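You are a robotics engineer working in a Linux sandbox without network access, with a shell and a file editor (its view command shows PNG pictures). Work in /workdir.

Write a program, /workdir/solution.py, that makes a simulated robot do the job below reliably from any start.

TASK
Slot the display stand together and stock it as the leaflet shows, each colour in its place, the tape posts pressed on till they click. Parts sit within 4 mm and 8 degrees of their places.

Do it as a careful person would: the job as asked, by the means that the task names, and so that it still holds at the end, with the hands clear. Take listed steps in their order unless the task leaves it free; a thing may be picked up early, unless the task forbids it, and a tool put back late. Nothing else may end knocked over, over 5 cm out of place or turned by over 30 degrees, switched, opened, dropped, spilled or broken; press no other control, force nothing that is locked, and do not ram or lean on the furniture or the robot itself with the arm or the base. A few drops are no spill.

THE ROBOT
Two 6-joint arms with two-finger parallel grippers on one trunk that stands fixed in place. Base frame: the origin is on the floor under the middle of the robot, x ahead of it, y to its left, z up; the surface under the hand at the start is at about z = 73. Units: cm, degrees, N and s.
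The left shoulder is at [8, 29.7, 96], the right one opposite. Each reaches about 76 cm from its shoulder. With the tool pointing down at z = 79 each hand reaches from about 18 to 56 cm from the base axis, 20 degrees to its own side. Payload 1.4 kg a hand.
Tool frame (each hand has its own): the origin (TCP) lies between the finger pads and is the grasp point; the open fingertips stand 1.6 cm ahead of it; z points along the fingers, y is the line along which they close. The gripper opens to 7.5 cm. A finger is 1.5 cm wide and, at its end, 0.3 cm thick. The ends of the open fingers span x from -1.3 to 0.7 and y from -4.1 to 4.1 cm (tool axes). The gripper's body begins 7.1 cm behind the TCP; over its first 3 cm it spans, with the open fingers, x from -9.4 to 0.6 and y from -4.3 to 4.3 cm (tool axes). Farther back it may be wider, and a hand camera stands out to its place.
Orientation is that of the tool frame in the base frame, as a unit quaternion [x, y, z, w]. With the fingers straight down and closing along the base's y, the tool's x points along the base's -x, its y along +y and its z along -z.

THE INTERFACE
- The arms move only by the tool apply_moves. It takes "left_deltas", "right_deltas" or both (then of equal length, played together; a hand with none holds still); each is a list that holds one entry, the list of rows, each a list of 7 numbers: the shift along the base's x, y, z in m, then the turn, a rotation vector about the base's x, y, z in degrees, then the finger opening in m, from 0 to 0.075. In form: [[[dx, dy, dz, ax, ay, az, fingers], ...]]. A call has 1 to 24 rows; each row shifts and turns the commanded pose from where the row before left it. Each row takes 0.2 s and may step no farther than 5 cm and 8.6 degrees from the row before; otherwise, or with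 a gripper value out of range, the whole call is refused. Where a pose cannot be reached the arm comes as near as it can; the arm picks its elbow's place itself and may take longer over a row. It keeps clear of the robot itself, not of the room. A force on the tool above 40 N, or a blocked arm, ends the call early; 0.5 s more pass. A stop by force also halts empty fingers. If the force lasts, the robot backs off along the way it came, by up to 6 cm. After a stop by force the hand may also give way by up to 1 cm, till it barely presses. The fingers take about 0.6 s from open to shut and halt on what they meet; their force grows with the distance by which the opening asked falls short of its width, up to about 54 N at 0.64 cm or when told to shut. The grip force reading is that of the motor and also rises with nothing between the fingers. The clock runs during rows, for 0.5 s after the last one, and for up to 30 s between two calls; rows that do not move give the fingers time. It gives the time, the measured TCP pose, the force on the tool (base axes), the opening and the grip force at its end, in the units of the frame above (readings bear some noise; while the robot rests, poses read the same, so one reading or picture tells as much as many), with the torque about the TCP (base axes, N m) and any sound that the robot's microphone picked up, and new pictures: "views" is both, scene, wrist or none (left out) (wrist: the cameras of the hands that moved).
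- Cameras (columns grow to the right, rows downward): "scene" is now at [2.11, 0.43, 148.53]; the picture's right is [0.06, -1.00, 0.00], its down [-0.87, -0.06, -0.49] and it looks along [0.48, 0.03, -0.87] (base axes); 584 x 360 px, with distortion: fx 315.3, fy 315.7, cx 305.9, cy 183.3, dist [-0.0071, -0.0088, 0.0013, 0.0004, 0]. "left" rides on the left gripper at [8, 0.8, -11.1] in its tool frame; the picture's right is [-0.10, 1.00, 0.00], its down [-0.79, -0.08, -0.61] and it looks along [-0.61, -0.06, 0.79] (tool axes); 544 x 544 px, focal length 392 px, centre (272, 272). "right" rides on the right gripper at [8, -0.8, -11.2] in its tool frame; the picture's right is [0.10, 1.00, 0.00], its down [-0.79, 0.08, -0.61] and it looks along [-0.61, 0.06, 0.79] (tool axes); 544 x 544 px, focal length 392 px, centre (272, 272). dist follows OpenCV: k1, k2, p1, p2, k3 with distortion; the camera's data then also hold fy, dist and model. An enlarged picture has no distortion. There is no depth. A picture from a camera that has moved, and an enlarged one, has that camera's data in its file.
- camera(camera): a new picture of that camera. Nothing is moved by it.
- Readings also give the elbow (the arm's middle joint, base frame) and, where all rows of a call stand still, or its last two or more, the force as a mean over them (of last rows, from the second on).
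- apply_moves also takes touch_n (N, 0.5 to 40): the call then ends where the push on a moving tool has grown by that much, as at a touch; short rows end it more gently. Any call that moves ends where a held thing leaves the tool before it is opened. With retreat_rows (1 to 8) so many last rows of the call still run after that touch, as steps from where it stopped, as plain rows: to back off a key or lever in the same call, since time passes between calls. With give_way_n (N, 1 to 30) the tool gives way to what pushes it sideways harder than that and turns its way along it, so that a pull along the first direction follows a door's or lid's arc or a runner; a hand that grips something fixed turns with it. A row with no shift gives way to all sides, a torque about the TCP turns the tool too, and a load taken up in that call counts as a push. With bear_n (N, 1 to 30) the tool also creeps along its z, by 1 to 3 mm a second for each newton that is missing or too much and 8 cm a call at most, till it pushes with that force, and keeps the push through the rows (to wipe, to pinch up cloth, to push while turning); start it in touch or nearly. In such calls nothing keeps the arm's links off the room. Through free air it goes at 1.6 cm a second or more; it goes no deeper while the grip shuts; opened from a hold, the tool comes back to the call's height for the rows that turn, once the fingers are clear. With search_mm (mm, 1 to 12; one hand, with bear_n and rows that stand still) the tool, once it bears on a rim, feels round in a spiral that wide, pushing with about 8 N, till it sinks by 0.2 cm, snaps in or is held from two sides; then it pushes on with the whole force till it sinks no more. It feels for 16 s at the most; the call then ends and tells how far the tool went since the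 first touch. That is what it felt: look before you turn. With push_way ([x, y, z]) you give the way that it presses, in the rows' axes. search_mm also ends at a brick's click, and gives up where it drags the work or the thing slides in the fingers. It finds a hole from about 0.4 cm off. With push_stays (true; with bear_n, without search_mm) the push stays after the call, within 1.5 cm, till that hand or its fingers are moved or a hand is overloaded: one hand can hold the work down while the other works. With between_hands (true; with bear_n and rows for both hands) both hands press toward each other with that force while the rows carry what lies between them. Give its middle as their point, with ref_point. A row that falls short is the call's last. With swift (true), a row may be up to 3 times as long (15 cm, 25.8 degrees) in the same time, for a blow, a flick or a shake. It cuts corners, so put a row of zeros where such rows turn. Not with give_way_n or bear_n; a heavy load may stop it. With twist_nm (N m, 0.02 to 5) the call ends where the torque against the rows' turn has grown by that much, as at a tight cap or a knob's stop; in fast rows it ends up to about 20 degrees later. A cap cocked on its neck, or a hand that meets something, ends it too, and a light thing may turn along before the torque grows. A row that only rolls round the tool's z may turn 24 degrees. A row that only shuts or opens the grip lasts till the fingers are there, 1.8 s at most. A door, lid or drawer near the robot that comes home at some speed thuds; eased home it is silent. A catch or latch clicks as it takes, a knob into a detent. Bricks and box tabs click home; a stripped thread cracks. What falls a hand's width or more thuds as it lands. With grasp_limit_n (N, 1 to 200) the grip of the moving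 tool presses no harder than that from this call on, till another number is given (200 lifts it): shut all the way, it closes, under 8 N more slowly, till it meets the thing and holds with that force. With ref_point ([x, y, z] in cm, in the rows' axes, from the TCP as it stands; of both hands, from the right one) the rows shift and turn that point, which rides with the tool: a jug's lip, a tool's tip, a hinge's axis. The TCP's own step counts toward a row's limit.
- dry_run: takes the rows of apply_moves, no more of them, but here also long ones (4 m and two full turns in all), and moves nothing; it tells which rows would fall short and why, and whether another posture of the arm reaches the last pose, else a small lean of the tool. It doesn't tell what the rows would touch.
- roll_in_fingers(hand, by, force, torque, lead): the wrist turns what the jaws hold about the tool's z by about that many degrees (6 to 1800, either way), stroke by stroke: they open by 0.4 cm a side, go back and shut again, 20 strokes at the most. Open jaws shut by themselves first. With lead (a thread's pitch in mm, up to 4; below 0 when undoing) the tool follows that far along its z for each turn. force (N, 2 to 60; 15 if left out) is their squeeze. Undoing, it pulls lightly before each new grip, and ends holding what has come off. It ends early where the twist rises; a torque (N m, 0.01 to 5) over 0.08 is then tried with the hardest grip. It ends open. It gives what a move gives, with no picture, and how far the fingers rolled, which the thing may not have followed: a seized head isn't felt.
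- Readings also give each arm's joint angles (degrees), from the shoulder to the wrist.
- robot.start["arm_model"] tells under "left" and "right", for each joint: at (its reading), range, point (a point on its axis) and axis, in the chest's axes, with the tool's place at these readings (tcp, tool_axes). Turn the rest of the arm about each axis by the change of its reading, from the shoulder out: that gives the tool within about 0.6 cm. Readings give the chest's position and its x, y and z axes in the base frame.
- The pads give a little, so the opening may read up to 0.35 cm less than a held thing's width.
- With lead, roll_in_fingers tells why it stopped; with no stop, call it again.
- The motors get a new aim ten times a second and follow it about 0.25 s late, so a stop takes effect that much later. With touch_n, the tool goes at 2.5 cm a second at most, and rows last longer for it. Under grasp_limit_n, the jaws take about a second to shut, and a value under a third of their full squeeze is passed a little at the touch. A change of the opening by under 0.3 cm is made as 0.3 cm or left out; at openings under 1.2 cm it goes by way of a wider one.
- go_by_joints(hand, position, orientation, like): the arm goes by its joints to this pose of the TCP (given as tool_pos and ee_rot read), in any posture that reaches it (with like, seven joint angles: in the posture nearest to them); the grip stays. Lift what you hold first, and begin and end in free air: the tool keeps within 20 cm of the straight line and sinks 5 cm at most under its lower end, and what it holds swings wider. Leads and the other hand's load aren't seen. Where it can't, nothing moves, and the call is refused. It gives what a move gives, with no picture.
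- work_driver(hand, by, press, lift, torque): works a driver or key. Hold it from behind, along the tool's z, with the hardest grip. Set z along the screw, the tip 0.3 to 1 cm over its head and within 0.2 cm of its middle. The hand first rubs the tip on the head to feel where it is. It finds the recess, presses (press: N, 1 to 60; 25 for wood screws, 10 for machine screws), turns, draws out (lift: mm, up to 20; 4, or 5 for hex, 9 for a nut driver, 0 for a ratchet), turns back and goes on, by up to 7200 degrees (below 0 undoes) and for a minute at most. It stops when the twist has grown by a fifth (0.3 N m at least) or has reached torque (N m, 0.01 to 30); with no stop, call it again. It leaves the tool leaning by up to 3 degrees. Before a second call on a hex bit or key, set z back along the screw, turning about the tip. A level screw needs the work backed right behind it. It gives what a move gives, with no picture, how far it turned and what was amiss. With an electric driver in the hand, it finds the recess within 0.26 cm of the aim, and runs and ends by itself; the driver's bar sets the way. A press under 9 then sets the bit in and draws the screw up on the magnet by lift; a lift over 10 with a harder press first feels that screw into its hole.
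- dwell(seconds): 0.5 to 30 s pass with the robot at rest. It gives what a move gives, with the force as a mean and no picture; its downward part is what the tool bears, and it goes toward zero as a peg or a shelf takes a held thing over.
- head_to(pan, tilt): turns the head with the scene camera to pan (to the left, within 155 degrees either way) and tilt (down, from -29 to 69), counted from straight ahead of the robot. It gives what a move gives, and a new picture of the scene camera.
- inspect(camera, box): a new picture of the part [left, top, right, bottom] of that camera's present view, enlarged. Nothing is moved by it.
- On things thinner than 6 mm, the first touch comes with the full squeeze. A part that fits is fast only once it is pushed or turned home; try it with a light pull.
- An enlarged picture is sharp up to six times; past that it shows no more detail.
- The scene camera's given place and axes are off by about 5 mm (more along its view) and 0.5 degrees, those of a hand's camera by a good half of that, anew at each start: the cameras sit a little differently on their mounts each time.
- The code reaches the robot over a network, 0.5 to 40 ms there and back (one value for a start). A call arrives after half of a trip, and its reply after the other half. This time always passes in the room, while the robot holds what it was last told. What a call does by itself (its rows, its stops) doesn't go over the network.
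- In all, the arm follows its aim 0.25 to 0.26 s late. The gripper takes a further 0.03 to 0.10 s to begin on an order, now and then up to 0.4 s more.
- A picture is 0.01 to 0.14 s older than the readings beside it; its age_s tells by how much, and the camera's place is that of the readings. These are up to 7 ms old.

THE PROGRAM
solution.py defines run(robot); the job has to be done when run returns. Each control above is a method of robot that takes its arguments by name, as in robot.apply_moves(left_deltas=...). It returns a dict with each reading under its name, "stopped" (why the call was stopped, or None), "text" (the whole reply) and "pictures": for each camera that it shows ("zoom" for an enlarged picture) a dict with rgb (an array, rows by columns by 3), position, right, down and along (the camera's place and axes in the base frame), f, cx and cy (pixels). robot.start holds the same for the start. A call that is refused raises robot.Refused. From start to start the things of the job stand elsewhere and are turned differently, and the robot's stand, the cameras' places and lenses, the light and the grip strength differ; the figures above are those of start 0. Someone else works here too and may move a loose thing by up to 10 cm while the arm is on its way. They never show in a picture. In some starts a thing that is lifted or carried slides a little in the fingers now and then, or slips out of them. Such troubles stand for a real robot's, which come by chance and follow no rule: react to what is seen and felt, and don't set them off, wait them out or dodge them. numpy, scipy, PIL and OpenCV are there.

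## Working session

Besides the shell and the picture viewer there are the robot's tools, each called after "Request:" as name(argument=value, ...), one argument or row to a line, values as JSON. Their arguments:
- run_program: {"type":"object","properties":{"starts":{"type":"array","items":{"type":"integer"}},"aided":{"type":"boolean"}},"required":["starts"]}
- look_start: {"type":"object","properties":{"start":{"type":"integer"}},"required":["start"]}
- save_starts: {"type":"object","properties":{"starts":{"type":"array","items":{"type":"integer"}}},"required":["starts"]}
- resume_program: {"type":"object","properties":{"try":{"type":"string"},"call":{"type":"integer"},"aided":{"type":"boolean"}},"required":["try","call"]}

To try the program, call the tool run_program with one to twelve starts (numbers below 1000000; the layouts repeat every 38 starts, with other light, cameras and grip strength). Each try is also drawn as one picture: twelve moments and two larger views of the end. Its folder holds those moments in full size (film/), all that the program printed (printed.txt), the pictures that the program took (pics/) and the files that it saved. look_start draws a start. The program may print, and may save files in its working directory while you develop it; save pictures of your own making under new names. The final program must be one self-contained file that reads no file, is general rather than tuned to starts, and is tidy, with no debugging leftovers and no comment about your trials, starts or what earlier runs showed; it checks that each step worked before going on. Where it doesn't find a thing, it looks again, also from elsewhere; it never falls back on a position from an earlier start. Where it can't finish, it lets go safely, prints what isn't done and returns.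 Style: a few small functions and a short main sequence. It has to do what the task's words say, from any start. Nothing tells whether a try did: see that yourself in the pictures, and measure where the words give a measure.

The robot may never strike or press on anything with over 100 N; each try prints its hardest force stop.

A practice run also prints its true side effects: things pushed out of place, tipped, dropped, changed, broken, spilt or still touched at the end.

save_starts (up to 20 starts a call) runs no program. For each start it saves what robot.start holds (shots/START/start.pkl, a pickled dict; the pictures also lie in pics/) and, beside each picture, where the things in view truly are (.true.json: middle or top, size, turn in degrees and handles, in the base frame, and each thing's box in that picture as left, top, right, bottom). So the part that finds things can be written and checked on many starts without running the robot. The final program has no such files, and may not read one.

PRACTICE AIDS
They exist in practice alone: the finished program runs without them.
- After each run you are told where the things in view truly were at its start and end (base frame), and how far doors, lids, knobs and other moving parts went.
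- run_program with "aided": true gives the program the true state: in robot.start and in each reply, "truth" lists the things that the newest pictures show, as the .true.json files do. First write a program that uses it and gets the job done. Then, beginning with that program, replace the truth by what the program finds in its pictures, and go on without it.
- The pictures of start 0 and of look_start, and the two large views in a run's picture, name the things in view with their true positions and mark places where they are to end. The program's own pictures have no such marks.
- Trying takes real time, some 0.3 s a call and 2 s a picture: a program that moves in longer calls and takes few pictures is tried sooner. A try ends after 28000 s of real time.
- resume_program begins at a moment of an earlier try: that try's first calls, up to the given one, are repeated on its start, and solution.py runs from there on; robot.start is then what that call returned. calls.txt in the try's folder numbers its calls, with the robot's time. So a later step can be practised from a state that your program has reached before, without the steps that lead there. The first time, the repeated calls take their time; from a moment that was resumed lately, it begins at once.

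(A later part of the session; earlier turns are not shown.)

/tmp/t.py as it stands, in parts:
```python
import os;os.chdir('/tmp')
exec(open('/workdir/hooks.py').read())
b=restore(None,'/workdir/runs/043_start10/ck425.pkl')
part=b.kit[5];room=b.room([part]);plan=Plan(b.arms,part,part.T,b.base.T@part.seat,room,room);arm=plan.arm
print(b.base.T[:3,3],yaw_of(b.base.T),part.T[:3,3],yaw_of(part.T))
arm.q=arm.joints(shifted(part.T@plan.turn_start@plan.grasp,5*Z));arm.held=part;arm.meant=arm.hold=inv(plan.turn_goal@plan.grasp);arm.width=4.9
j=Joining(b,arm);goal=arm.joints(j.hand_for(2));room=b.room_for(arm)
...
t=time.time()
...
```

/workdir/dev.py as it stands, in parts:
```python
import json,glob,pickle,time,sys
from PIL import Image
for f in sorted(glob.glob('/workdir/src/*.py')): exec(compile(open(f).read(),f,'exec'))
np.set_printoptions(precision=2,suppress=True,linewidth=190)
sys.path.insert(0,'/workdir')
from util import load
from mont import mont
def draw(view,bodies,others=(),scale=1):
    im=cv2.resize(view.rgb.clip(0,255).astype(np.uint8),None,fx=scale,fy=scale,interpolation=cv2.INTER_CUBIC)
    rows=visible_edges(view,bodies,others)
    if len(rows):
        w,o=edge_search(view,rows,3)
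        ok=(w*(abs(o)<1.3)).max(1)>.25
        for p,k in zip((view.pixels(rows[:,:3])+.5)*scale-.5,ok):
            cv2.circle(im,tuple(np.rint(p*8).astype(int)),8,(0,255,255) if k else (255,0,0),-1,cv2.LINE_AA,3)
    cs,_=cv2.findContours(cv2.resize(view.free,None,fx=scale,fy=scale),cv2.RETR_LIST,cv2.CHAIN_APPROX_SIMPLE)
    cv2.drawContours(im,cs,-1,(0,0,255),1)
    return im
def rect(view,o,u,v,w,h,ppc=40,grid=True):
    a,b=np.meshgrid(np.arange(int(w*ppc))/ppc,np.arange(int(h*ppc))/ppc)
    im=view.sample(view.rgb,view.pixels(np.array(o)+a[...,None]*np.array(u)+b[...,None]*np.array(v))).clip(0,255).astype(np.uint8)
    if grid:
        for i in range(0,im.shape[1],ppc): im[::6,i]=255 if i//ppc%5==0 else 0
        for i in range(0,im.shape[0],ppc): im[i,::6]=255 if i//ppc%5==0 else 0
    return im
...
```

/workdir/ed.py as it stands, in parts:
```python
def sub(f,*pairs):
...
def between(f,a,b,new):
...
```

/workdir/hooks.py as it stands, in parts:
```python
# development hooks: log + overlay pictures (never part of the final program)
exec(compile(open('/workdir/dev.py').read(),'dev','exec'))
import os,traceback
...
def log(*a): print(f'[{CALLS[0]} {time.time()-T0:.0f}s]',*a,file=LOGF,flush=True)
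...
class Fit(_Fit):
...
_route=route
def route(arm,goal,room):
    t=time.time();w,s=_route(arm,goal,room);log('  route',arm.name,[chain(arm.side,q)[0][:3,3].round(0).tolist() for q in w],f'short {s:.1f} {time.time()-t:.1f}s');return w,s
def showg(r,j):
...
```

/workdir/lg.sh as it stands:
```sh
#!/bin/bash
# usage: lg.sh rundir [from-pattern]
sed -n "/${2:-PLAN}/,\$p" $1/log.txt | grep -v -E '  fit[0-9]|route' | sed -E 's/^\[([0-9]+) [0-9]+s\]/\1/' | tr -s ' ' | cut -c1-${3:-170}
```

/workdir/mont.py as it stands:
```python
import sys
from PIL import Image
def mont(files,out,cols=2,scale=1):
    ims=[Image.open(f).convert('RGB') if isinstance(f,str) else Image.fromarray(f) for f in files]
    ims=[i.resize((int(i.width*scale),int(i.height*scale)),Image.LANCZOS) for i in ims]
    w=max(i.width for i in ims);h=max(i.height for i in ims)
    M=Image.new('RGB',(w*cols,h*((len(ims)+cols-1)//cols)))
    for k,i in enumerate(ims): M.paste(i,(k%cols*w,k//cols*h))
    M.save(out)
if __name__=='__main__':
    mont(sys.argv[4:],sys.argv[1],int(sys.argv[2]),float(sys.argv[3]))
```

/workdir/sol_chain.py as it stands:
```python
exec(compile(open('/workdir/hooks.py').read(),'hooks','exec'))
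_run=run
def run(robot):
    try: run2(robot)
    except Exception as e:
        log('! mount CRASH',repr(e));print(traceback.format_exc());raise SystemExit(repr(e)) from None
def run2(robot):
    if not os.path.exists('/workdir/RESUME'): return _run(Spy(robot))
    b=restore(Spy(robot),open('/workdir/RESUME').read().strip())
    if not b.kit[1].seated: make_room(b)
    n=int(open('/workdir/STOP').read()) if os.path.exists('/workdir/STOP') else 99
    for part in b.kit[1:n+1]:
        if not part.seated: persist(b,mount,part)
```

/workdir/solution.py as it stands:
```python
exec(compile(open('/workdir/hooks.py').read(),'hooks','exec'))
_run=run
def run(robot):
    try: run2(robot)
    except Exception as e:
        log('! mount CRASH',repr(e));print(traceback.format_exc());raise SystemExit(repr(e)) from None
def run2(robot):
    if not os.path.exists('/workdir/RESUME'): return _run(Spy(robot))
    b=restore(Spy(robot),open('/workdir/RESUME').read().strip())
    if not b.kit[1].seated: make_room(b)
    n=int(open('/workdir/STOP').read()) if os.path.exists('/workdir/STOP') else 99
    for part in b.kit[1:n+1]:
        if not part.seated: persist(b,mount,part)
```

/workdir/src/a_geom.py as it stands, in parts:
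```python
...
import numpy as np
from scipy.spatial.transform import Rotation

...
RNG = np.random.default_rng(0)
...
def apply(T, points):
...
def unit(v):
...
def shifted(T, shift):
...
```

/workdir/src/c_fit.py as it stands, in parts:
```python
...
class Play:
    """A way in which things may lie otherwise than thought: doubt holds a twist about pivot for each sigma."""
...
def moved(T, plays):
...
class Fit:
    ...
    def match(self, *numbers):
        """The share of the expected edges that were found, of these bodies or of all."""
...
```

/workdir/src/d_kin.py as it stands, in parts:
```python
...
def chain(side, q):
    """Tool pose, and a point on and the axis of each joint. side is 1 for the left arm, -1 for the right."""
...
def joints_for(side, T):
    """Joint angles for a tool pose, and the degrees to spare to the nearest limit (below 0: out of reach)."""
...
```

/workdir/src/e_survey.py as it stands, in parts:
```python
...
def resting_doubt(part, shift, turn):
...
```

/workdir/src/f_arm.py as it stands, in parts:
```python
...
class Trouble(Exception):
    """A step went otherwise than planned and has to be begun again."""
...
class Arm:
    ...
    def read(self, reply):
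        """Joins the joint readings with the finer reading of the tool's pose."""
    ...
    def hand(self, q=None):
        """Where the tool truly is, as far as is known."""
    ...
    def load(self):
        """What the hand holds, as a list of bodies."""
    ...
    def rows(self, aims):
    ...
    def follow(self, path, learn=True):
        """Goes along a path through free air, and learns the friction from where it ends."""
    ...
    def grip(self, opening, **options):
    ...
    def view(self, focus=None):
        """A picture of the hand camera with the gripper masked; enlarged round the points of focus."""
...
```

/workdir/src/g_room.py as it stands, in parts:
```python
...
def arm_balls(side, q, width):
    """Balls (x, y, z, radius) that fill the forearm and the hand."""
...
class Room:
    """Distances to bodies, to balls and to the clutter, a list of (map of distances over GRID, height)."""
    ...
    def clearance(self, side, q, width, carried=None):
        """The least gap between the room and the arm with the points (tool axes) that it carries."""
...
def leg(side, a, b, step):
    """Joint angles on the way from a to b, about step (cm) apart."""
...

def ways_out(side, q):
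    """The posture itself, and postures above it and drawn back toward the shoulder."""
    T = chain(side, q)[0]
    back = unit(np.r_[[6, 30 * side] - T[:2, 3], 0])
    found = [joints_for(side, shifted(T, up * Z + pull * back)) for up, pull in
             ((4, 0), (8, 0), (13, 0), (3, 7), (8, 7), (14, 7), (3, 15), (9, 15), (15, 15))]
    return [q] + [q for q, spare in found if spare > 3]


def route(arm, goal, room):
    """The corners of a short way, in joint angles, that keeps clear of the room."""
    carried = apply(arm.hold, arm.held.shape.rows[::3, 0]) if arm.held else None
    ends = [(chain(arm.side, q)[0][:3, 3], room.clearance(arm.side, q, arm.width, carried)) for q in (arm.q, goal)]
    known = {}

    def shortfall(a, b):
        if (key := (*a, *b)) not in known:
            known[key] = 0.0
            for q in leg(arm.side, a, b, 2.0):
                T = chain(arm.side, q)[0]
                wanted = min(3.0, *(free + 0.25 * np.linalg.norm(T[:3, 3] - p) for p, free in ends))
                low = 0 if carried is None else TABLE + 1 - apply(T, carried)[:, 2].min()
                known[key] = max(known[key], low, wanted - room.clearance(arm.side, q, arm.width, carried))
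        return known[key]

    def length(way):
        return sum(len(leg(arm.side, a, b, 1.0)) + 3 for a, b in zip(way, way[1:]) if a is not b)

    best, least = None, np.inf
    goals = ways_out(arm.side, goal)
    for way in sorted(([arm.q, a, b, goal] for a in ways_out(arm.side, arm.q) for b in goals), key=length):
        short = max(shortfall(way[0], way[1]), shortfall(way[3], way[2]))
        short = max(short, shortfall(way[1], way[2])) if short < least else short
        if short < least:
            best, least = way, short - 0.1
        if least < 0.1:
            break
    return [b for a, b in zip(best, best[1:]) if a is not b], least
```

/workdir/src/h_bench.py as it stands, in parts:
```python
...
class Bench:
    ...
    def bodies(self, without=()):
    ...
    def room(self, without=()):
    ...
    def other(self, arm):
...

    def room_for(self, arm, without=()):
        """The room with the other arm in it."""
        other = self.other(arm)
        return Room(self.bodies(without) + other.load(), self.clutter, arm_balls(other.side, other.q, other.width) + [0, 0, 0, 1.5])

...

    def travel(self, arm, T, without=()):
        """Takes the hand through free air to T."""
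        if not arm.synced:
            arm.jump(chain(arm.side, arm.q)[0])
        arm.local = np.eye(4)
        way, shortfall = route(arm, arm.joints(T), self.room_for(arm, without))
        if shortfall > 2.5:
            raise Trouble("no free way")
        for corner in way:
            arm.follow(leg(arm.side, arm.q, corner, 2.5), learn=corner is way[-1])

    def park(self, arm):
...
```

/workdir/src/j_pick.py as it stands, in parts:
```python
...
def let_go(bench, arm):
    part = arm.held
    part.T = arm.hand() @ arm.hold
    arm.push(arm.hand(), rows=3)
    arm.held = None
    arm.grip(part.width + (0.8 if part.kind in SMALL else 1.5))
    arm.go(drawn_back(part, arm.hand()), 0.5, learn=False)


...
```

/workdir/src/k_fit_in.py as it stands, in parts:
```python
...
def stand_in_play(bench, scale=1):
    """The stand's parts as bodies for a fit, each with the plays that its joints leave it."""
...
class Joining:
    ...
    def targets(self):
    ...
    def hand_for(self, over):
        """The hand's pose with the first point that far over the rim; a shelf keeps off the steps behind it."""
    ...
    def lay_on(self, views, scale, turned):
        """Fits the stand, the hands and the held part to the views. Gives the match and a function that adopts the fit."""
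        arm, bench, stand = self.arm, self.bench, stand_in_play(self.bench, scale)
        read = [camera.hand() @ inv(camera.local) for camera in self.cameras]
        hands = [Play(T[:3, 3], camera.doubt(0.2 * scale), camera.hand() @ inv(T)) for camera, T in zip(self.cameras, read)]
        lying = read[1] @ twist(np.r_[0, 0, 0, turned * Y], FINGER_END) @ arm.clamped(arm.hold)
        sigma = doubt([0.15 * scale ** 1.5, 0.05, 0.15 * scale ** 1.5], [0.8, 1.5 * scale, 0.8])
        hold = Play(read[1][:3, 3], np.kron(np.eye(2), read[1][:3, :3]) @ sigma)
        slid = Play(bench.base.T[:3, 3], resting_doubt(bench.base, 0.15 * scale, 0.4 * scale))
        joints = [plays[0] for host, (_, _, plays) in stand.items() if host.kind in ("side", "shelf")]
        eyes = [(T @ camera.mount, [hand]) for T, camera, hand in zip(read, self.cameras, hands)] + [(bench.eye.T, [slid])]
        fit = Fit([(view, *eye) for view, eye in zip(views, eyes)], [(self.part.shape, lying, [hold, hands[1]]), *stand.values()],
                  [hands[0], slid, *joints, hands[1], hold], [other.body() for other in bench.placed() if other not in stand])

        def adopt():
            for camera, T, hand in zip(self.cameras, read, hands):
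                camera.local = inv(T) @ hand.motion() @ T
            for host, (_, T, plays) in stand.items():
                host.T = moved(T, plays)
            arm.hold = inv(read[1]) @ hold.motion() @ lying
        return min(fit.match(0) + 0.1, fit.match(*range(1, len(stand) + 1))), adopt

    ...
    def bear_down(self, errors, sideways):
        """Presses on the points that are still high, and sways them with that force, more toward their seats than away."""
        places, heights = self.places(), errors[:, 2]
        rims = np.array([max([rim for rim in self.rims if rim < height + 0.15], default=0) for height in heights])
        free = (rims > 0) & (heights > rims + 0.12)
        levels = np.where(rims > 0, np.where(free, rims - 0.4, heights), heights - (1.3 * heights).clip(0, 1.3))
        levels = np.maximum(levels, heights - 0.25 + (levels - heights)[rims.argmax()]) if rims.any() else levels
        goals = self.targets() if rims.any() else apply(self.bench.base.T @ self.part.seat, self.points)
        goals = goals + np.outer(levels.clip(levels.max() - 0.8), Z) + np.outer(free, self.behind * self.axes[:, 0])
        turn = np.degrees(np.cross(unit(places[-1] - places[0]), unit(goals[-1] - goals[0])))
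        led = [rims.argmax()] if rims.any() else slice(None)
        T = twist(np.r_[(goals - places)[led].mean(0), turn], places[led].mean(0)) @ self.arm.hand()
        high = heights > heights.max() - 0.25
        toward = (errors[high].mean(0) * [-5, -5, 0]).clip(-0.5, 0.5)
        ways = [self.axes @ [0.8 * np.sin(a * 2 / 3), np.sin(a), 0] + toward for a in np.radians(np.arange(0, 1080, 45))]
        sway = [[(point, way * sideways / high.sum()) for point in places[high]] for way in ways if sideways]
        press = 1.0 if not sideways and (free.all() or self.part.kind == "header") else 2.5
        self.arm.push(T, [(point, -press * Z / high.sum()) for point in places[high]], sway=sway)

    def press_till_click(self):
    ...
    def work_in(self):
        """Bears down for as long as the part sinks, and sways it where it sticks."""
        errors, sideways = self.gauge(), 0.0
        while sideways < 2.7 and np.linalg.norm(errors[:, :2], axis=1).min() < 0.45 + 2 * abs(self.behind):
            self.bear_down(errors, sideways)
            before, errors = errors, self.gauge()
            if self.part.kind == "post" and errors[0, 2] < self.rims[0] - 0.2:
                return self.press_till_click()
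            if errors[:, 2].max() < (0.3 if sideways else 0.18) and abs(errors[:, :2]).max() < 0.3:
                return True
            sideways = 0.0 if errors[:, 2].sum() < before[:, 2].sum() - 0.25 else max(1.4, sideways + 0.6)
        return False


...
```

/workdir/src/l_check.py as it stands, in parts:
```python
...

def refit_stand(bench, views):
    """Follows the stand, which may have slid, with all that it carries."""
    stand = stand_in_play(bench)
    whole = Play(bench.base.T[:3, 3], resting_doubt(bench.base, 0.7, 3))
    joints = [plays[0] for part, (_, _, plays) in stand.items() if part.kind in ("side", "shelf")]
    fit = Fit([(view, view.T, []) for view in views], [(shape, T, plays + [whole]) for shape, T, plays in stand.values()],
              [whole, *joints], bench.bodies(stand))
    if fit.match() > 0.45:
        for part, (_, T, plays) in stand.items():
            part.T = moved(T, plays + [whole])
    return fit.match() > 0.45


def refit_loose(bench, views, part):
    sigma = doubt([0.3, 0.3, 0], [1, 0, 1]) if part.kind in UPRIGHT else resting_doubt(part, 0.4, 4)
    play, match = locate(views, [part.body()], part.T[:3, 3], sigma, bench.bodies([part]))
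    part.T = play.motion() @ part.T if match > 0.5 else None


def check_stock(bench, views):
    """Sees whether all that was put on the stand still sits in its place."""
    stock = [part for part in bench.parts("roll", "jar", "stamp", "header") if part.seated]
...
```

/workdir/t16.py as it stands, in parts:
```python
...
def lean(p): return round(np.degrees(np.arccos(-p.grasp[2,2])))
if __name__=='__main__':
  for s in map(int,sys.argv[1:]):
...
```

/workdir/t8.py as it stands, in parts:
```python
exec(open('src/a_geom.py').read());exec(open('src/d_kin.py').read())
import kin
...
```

View /tmp/a.png

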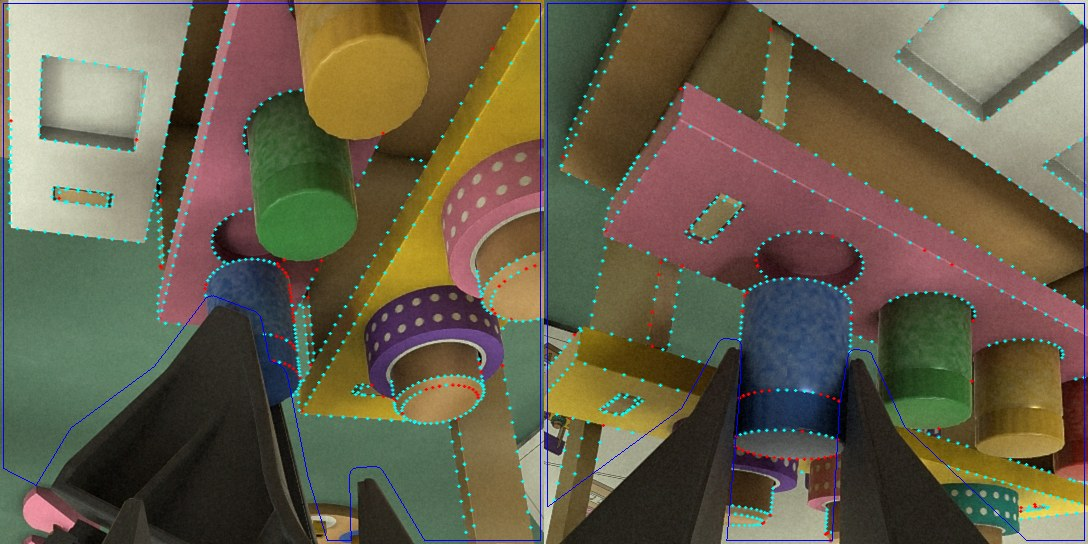

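```bash
cd /workdir; python3 - <<'E'
from ed import *
between('src/g_room.py','def ways_out',None,'''def waypoints(side, start, goal):
    """Postures that a way may lead through: above both ends, drawn back from them, and scattered between them."""
    poses = []
    for T in (chain(side, start)[0], chain(side, goal)[0]):
        back = unit(np.r_[[6, 30 * side] - T[:2, 3], 0])
        poses += [shifted(T, up * Z + pull * back) for up, pull in itertools.product((1.5, 4, 8, 13), (0, 3, 7, 15))]
    for share in RNG.uniform(-0.2, 1.2, 120).clip(0, 1):
        poses.append(shifted(chain(side, start + share * (goal - start))[0], RNG.uniform([-16, -14, 0], [6, 14, 20])))
    return [q for q, spare in (joints_for(side, T) for T in poses) if spare > 3]


def route(arm, start, goal, room):
    """The corners of a short way, in joint angles, that keeps clear of the room, and by how much it fails to."""
    carried = apply(arm.hold, arm.held.shape.rows[::3, 0]) if arm.held else None
    ends = [(chain(arm.side, q)[0][:3, 3], room.clearance(arm.side, q, arm.width, carried)) for q in (start, goal)]

    def shortfall(postures):
        worst = 0.0
        for q in postures:
            T = chain(arm.side, q)[0]
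            wanted = min(3.0, *(free + 0.25 * np.linalg.norm(T[:3, 3] - p) for p, free in ends))
            low = 0 if carried is None else TABLE + 1 - apply(T, carried)[:, 2].min()
            if (worst := max(worst, low, wanted - room.clearance(arm.side, q, arm.width, carried))) > 2:
                return np.inf
        return worst

    nodes = np.array([start, goal] + [q for q in waypoints(arm.side, start, goal) if shortfall([q]) < 0.5])
    places = np.array([chain(arm.side, q)[0][:3, 3] for q in nodes])
    cost = 5 + np.maximum(np.linalg.norm(places[:, None] - places, axis=2), 0.4 * abs(nodes[:, None] - nodes).max(2))
    known = np.full(cost.shape, -1.0)
    for count in itertools.count():
        costs, before = dijkstra(np.where((known < 0) & (count > 600), np.inf, cost + 60 * known.clip(0)), False, 1, True)
        if costs[0] == np.inf:
            raise Trouble("no free way")
        way = [0]
        while way[-1] != 1:
            way.append(before[way[-1]])
        if (known[way[:-1], way[1:]] >= 0).all():
            return nodes[way[1:]]
        for a, b in zip(way, way[1:]):
            if known[a, b] < 0:
                known[a, b] = known[b, a] = shortfall(RNG.permutation(leg(arm.side, nodes[a], nodes[b], 2.0)))
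''')
sub('src/g_room.py','keeps clear of the room, and by how much it fails to."""','keeps clear of the room."""')
sub('src/a_geom.py','from scipy.spatial','from scipy.sparse.csgraph import dijkstra\nfrom scipy.spatial')
sub('src/h_bench.py','''        way, shortfall = route(arm, arm.joints(T), self.room_for(arm, without))
        if shortfall > 2.5:
            raise Trouble("no free way")
        for corner in way:
            arm.follow(leg(arm.side, arm.q, corner, 2.5), learn=corner is way[-1])
''','''        goal, ends = arm.joints(T), [joints_for(arm.side, end)[0] for end in (arm.hand(), T)]
        for corner in route(arm, *ends, self.room_for(arm))[:-1]:
            arm.follow(leg(arm.side, arm.q, arm.joints(chain(arm.side, corner)[0]), 2.5), learn=False)
        arm.follow(leg(arm.side, arm.q, goal, 2.5))
''','def travel(self, arm, T, without=()):','def travel(self, arm, T):',
'''    def room_for(self, arm, without=()):''','''    def room_for(self, arm):''',
'return Room(self.bodies(without) + other.load(), self.clutter, arm_balls(other.side, other.q, other.width) + [0, 0, 0, 1.5])',
'return Room(self.bodies() + other.load(), self.clutter, arm_balls(other.side, other.q, other.width) + [0, 0, 0, 2.5])')
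sub('src/k_fit_in.py','''        levels = np.where(rims > 0, np.where(free, rims - 0.4, heights), heights - (1.3 * heights).clip(0, 1.3))
        levels = np.maximum(levels, heights - 0.25 + (levels - heights)[rims.argmax()]) if rims.any() else levels
        goals = self.targets() if rims.any() else apply(self.bench.base.T @ self.part.seat, self.points)
''','''        levels = np.where(rims < rims.max(), rims.max() - 0.5, np.where(free, rims - 0.4, heights))
        levels = levels if rims.any() else heights - (1.3 * heights).clip(0, 1.3)
        goals = self.targets() if rims.any() else apply(self.bench.base.T @ self.part.seat, self.points)
''','''        press = 1.0 if not sideways and (free.all() or self.part.kind == "header") else 2.5
''','''        press = 1.0 if not sideways and (free.all() or self.part.kind == "header") else 2.5
        press = press if high.all() else min(press, 1.5 if self.part.kind == "side" else 1.0)
''','errors[:, 2].sum() < before[:, 2].sum() - 0.25 else','errors[:, 2].max() < before[:, 2].max() - 0.15 else',
'return min(fit.match(0) + 0.1, fit','return min(fit.match(0) + (0.25 if self.part.kind in SMALL else 0.1), fit')
sub('src/j_pick.py','arm.grip(part.width + (0.8 if part.kind in SMALL else 1.5))','arm.grip(part.width + (0.8 if part.kind in SMALL else 3 if part.kind in UPRIGHT else 1.5))')
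between('src/l_check.py','def refit_stand','def refit_loose','''def refit_stand(bench, views):
    """Follows the stand, which may have slid, with all that it carries."""
    best = 0.45, None
    for shift, turn in ((0.7, 3), (0.7, 3), (2, 6), (4, 10)):
        stand = stand_in_play(bench)
        whole = Play(bench.base.T[:3, 3], resting_doubt(bench.base, shift, turn))
        joints = [plays[0] for part, (_, _, plays) in stand.items() if part.kind in ("side", "shelf")]
        fit = Fit([(view, view.T, []) for view in views], [(shape, T, plays + [whole]) for shape, T, plays in stand.values()],
                  [whole, *joints], bench.bodies(stand))
        if fit.match() > best[0]:
            best = fit.match(), {part: moved(T, plays + [whole]) for part, (_, T, plays) in stand.items()}
        if best[0] > 0.7:
            break
        for part in stand:
            part.T = bench.base.T @ part.seat
    for part in best[1] or ():
        part.T = best[1][part]
    return bool(best[1])


''')
sub('hooks.py','''def route(arm,goal,room):
    t=time.time();w,s=_route(arm,goal,room);log('  route',arm.name,[chain(arm.side,q)[0][:3,3].round(0).tolist() for q in w],f'short {s:.1f} {time.time()-t:.1f}s');return w,s''',
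'''def route(arm,start,goal,room):
    t=time.time();w=_route(arm,start,goal,room);log('  route',arm.name,[chain(arm.side,q)[0][:3,3].round(0).tolist() for q in w],f'{time.time()-t:.1f}s');return w''')
E
cat >> /tmp/t.py <<'E'
for k in range(4):
    t=time.time();w=route(arm,*[joints_for(arm.side,T)[0] for T in (arm.hand(),j.hand_for(2))],room);print([chain(arm.side,q)[0][:3,3].round(0).tolist() for q in w],time.time()-t)
E
sed -i '/^for nm,q0/,/^  for q in ways_out/d' /tmp/t.py; python3 /tmp/t.py; grep -h "refit_stand" runs/043_*/log.txt | grep -o "m=[0-9.]*" | sort | awk -F= '{print int($2*20)/20}' | uniq -c
```

```text
[43.8   2.53 73.  ] 1.0322471593646647 [ 59.51 -14.22  73.  ] -0.4477489783552042
[ 19.11  50.09  84.98   3.31 101.63  18.26] [ 27.08  48.26  62.22  46.7   47.67 -50.84]
      1 0.4
      9 0.8
     59 0.85
     55 0.9
     50 0.95
     15 1Traceback (most recent call last):
  File "/tmp/t.py", line 11, in <module>
    for _ in range(200): room.clearance(arm.side,q,4.9,carried)
                                                 ^
NameError: name 'q' is not defined
```

```bash
cd /workdir; sed -i '/^t=time.time()$/d;/^for _ in range(200)/d;/^print((time/d' /tmp/t.py; python3 /tmp/t.py; echo /workdir/runs/043_start15/ck258.pkl > RESUME; echo 5 > STOP
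```

```text
[43.8   2.53 73.  ] 1.0322471593646647 [ 59.51 -14.22  73.  ] -0.4477489783552042
[ 19.11  50.09  84.98   3.31 101.63  18.26] [ 27.08  48.26  62.22  46.7   47.67 -50.84]
[[53.0, -18.0, 85.0], [50.0, -14.0, 103.0], [42.0, -3.0, 97.0], [48.0, 1.0, 89.0]] 3.1199417114257812
[[50.0, -18.0, 97.0], [52.0, -11.0, 101.0], [42.0, -3.0, 97.0], [48.0, 1.0, 89.0]] 3.706282138824463
[[55.0, -15.0, 84.0], [49.0, -17.0, 100.0], [42.0, -3.0, 102.0], [48.0, 1.0, 89.0]] 3.662266731262207
[[55.0, -15.0, 84.0], [56.0, -18.0, 98.0], [42.0, -3.0, 97.0], [48.0, 1.0, 89.0]] 3.4252216815948486
```

Request:
resume_program(
  try="043_start15",
  call=258,
)

```text
start 15: the program ran to its end; ended at 686 s after 155 calls; force stops 0; side effects: none; picture: runs/044_start15/film.png
truly, at the start (base frame, cm): stand base middle [51.5, 4.5, 73.9], turned -90.0 degrees; stepped side middle [53.0, 32.9, 83.5], turned -83.0 degrees; stepped side middle [53.6, 27.9, 83.5], turned -83.0 degrees; header sign middle [53.6, 22.9, 76.4], turned 7.0 degrees; stand shelf middle [51.2, -21.0, 73.5], turned 0.0 degrees; stand shelf middle [50.7, -29.6, 73.5], turned -3.0 degrees; stand shelf middle [51.2, -13.0, 74.0], turned 0.0 degrees; washi tape roll middle [27.8, -30.8, 73.7], turned -87.0 degrees; flower stamp middle [30.2, 16.2, 74.2], turned -137.0 degrees; washi tape roll middle [34.6, -13.2, 73.7], turned -141.0 degrees; flower stamp middle [36.8, 29.4, 74.2], turned -108.0 degrees; washi tape roll middle [36.6, -4.5, 73.7], turned 75.0 degrees; flower stamp middle [37.4, 10.5, 74.2], turned 51.0 degrees; glitter jar middle [30.4, 29.0, 74.9], turned -59.0 degrees; glitter jar middle [31.9, 36.9, 74.9], turned 140.0 degrees; glitter jar middle [38.1, 4.0,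 74.9], turned 78.0 degrees
truly, at the end (base frame, cm): stand base middle [45.0, 5.5, 73.9], turned -89.0 degrees; stepped side middle [45.4, 15.0, 83.5], turned -89.0 degrees; stepped side middle [45.8, -4.0, 83.5], turned -89.0 degrees; header sign middle [53.6, 22.9, 76.4], turned 7.0 degrees; stand shelf middle [39.1, 5.4, 78.0], turned 91.0 degrees; stand shelf middle [44.3, 5.5, 81.5], turned 91.0 degrees; stand shelf middle [49.6, 5.6, 85.5], turned 91.0 degrees; washi tape roll middle [27.8, -30.8, 73.7], turned -87.0 degrees; flower stamp middle [30.2, 16.2, 74.2], turned -137.0 degrees; washi tape roll middle [34.4, -35.4, 73.7], turned -170.0 degrees; flower stamp middle [36.8, 29.4, 74.2], turned -108.0 degrees; washi tape roll middle [34.7, -20.9, 73.7], turned 120.0 degrees; flower stamp middle [37.4, 37.6, 74.2], turned -180.0 degrees; glitter jar middle [30.4, 29.0, 74.9], turned -59.0 degrees; glitter jar middle [31.9, 36.9, 74.9], turned 140.0 degrees; glitter jar middle [43.1, 37.9, 74.9], turned 63.0 degrees
```

```bash
cd /workdir; ./lg.sh runs/044_start15 "mount white" 200 | cut -c1-190
```

```text
258 > mount white shelf
258 > pick white shelf
269 < pick right worth 1.12 lean 10 width 4.91
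269 > fit_in right
277 < gauge 3 #3 m0.84 [[-0.78, -0.01, 2.62], [-0.92, -0.21, 2.93]] rot [ 0.9 -0.3 0.7] slid [-0. 0.1 -0.1] left side[-0. -3.2 0.1] right side[-0.1 0.3 1.1]
280 < aim 2 [[-0.01, 0.17, 1.5], [0.04, -0.03, 1.9]]
283 < gauge 3 #4 m0.88 [[-0.3, 0.22, 1.7], [-0.17, 0.01, 1.98]] rot [ 1. -0.1 -0.2] slid [-0. 0.1 -0.1] left side[ 0.1 -3.2 0.3] right side[0. 0.1 0.2]
287 < aim 4 [[-0.03, 0.19, 1.52], [0.02, -0.03, 1.87]]
291 < gauge 3 #5 m0.90 [[-0.11, -0.01, 0.9], [-0.18, -0.24, 1.05]] rot [0.5 0.3 0.2] slid [-0. 0.1 -0.1] left side[ 0. -3.2 0.1] right side[0. 0.3 0.1]
292 < bear_down 1 F=0.0 [[-0.16, 0.01, 0.65], [-0.24, -0.22, 0.77]]
295 < gauge 3 #6 m0.90 [[-0.1, 0.01, 0.47], [-0.17, -0.23, 1.0]] rot [1.7 0.7 0.3] slid [ 0. 0.1 -1.2] left side[ 0.1 -3.3 0.1] right side[0. 0.3 0.2]
297 < bear_down 2 F=1.4 [[-0.05, -0.03, 0.26], [0.02, -0.26, 0.57]]
300 < gauge 3 #7 m0.88 [[-0.03, 0.04, 0.03], [0.05, -0.04, 0.68]] rot [ 2.1 0.5 -0.2] slid [ 0. 0.1 -2.4] left side[0.1 0.7 0.4] right side[0. 2.2 0. ]
301 < bear_down 1 F=0.0 [[-0.1, 0.23, -0.1], [-0.1, 0.15, 0.11]]
304 < gauge 3 #8 m0.88 [[-0.04, -0.01, 0.03], [0.05, -0.04, 0.03]] rot [-0. 1.2 -0.1] slid [ 0. 0.1 -1.4] left side[ 0. -0.2 0.3] right side[0. 0.3 0.4]
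315 look 6s stock 0.00
315 > mount pink shelf
315 > pick pink shelf
324 < pick right worth 1.06 lean 25 width 4.91
324 > fit_in right
331 < gauge 3 #12 m0.90 [[-0.93, 0.0, 2.86], [-0.9, -0.01, 3.05]] rot [ 0.5 -0.2 0. ] slid [ 0.1 -0. 0.1] left side[ 0. -0.2 -0.1] right side[ 0. -0. 0.2]
334 < aim 2 [[-0.02, 0.07, 1.52], [-0.01, 0.05, 1.99]]
337 < gauge 3 #13 m0.89 [[-0.08, 0.07, 1.6], [-0.05, 0.06, 1.99]] rot [ 1.2 -0.1 0. ] slid [ 0.1 -0. 0.2] left side[ 0. -0.2 -0. ] right side[0. 0.1 0.1]
343 < aim 6 [[0.06, 0.16, 1.66], [0.13, 0.14, 2.12]]
347 < gauge 3 #14 m0.89 [[-0.09, 0.03, 0.9], [-0.05, -0.03, 0.93]] rot [ 0. 0.6 -0. ] slid [ 0.1 -0. 0.9] left side[ 0. -0.2 0.1] right side[ 0. 0.4 -0. ]
348 < bear_down 1 F=0.0 [[-0.21, 0.03, -0.01], [-0.24, -0.03, -0.02]]
351 < gauge 3 #15 m0.89 [[-0.03, -0.02, -0.0], [-0.03, -0.05, 0.03]] rot [-0. 0.7 0.1] slid [ 0.1 -0. 0.9] left side[-0. 0.1 0.1] right side[0. 0.4 0.1]
362 look 6s stock 0.00
362 > mount yellow shelf
362 > pick yellow shelf
370 < pick right worth 0.97 lean 45 width 4.89
370 > fit_in right
378 < gauge 3 #19 m0.89 [[-0.31, 0.21, 3.38], [-0.37, 0.2, 3.9]] rot [ 1.6 -1.6 0.2] slid [0.1 0. 0.4] left side[-0. 0.1 -0.1] right side[-0. -0.1 -0. ]
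381 < aim 2 [[-0.22, -0.05, 1.22], [-0.2, -0.05, 1.54]]
384 < gauge 3 #20 m0.87 [[-0.7, -0.06, 1.01], [-0.72, -0.07, 1.05]] rot [-0.1 0.5 -0.1] slid [ 0.1 -0. 0.9] left side[-0. 0.1 0.5] right side[-0. 0.1 -0. ]
385 < aim 1 [[-0.08, 0.04, 1.49], [-0.08, 0.03, 1.97]]
389 < gauge 3 #21 m0.87 [[-0.16, -0.01, 1.0], [-0.15, -0.03, 1.35]] rot [ 1. 0.7 -0. ] slid [ 0.1 -0. 1. ] left side[-0. -0. 0.] right side[0. 0.1 0. ]
390 < bear_down 1 F=0.0 [[-0.19, -0.13, 0.77], [-0.24, -0.15, 0.58]]
393 < gauge 3 #22 m0.86 [[-0.31, -0.02, 1.06], [-0.0, -0.08, 0.68]] rot [-0.4 0.4 -0.2] slid [0.1 0. 1.1] left side[ 0.1 1.3 -0.7] right side[-0.1 1.7 -0. ]
394 < bear_down 1 F=0.0 [[-0.16, -0.01, 0.51], [0.03, -0.07, 0.11]]
397 < gauge 3 #23 m0.87 [[0.03, -0.03, 0.23], [-0.01, -0.05, 0.05]] rot [-0.7 1.1 0.2] slid [0.1 0. 0.9] left side[-0. 1.4 0.1] right side[ 0. 1.4 -0. ]
398 < bear_down 1 F=0.0 [[0.14, 0.43, -0.21], [-0.0, 0.41, 0.08]]
401 < gauge 3 #24 m0.85 [[0.17, -0.05, -0.22], [0.0, -0.03, -0.02]] rot [0.3 0.8 0.6] slid [0.1 0. 1.8] left side[ 0. -0.8 0. ] right side[ 0.1 -1. -0.3]
413 look 7s stock 0.00
```

```bash
cd /workdir; rm -f RESUME STOP; cat > build.py <<'E'
import glob,sys,re
def source(): return '\n\n'.join(open(f).read() for f in sorted(glob.glob('/workdir/src/*.py')))
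if __name__=='__main__':
    s=source()
    if 'dev' in sys.argv:
        d=open('/workdir/dev.py').read();h=open('/workdir/hooks.py').read();c=open('/workdir/sol_chain.py').read()
        s+='\nimport json,glob,pickle,time,sys\nfrom PIL import Image\nnp.set_printoptions(precision=2,suppress=True,linewidth=190)\n'+d[d.index('def draw'):d.index('def rect')]
        s+='\n'.join(h.split('\n')[2:])+'\n'.join(c.split('\n')[1:])
    open('/workdir/solution.py','w').write(s)
E
python3 build.py dev; cd /tmp; python3 -c "exec(open('/workdir/solution.py').read());print(run)"; cd /workdir; cp -r src bak/src_045
```

```text
<function run at 0x7fa95d536200>
```

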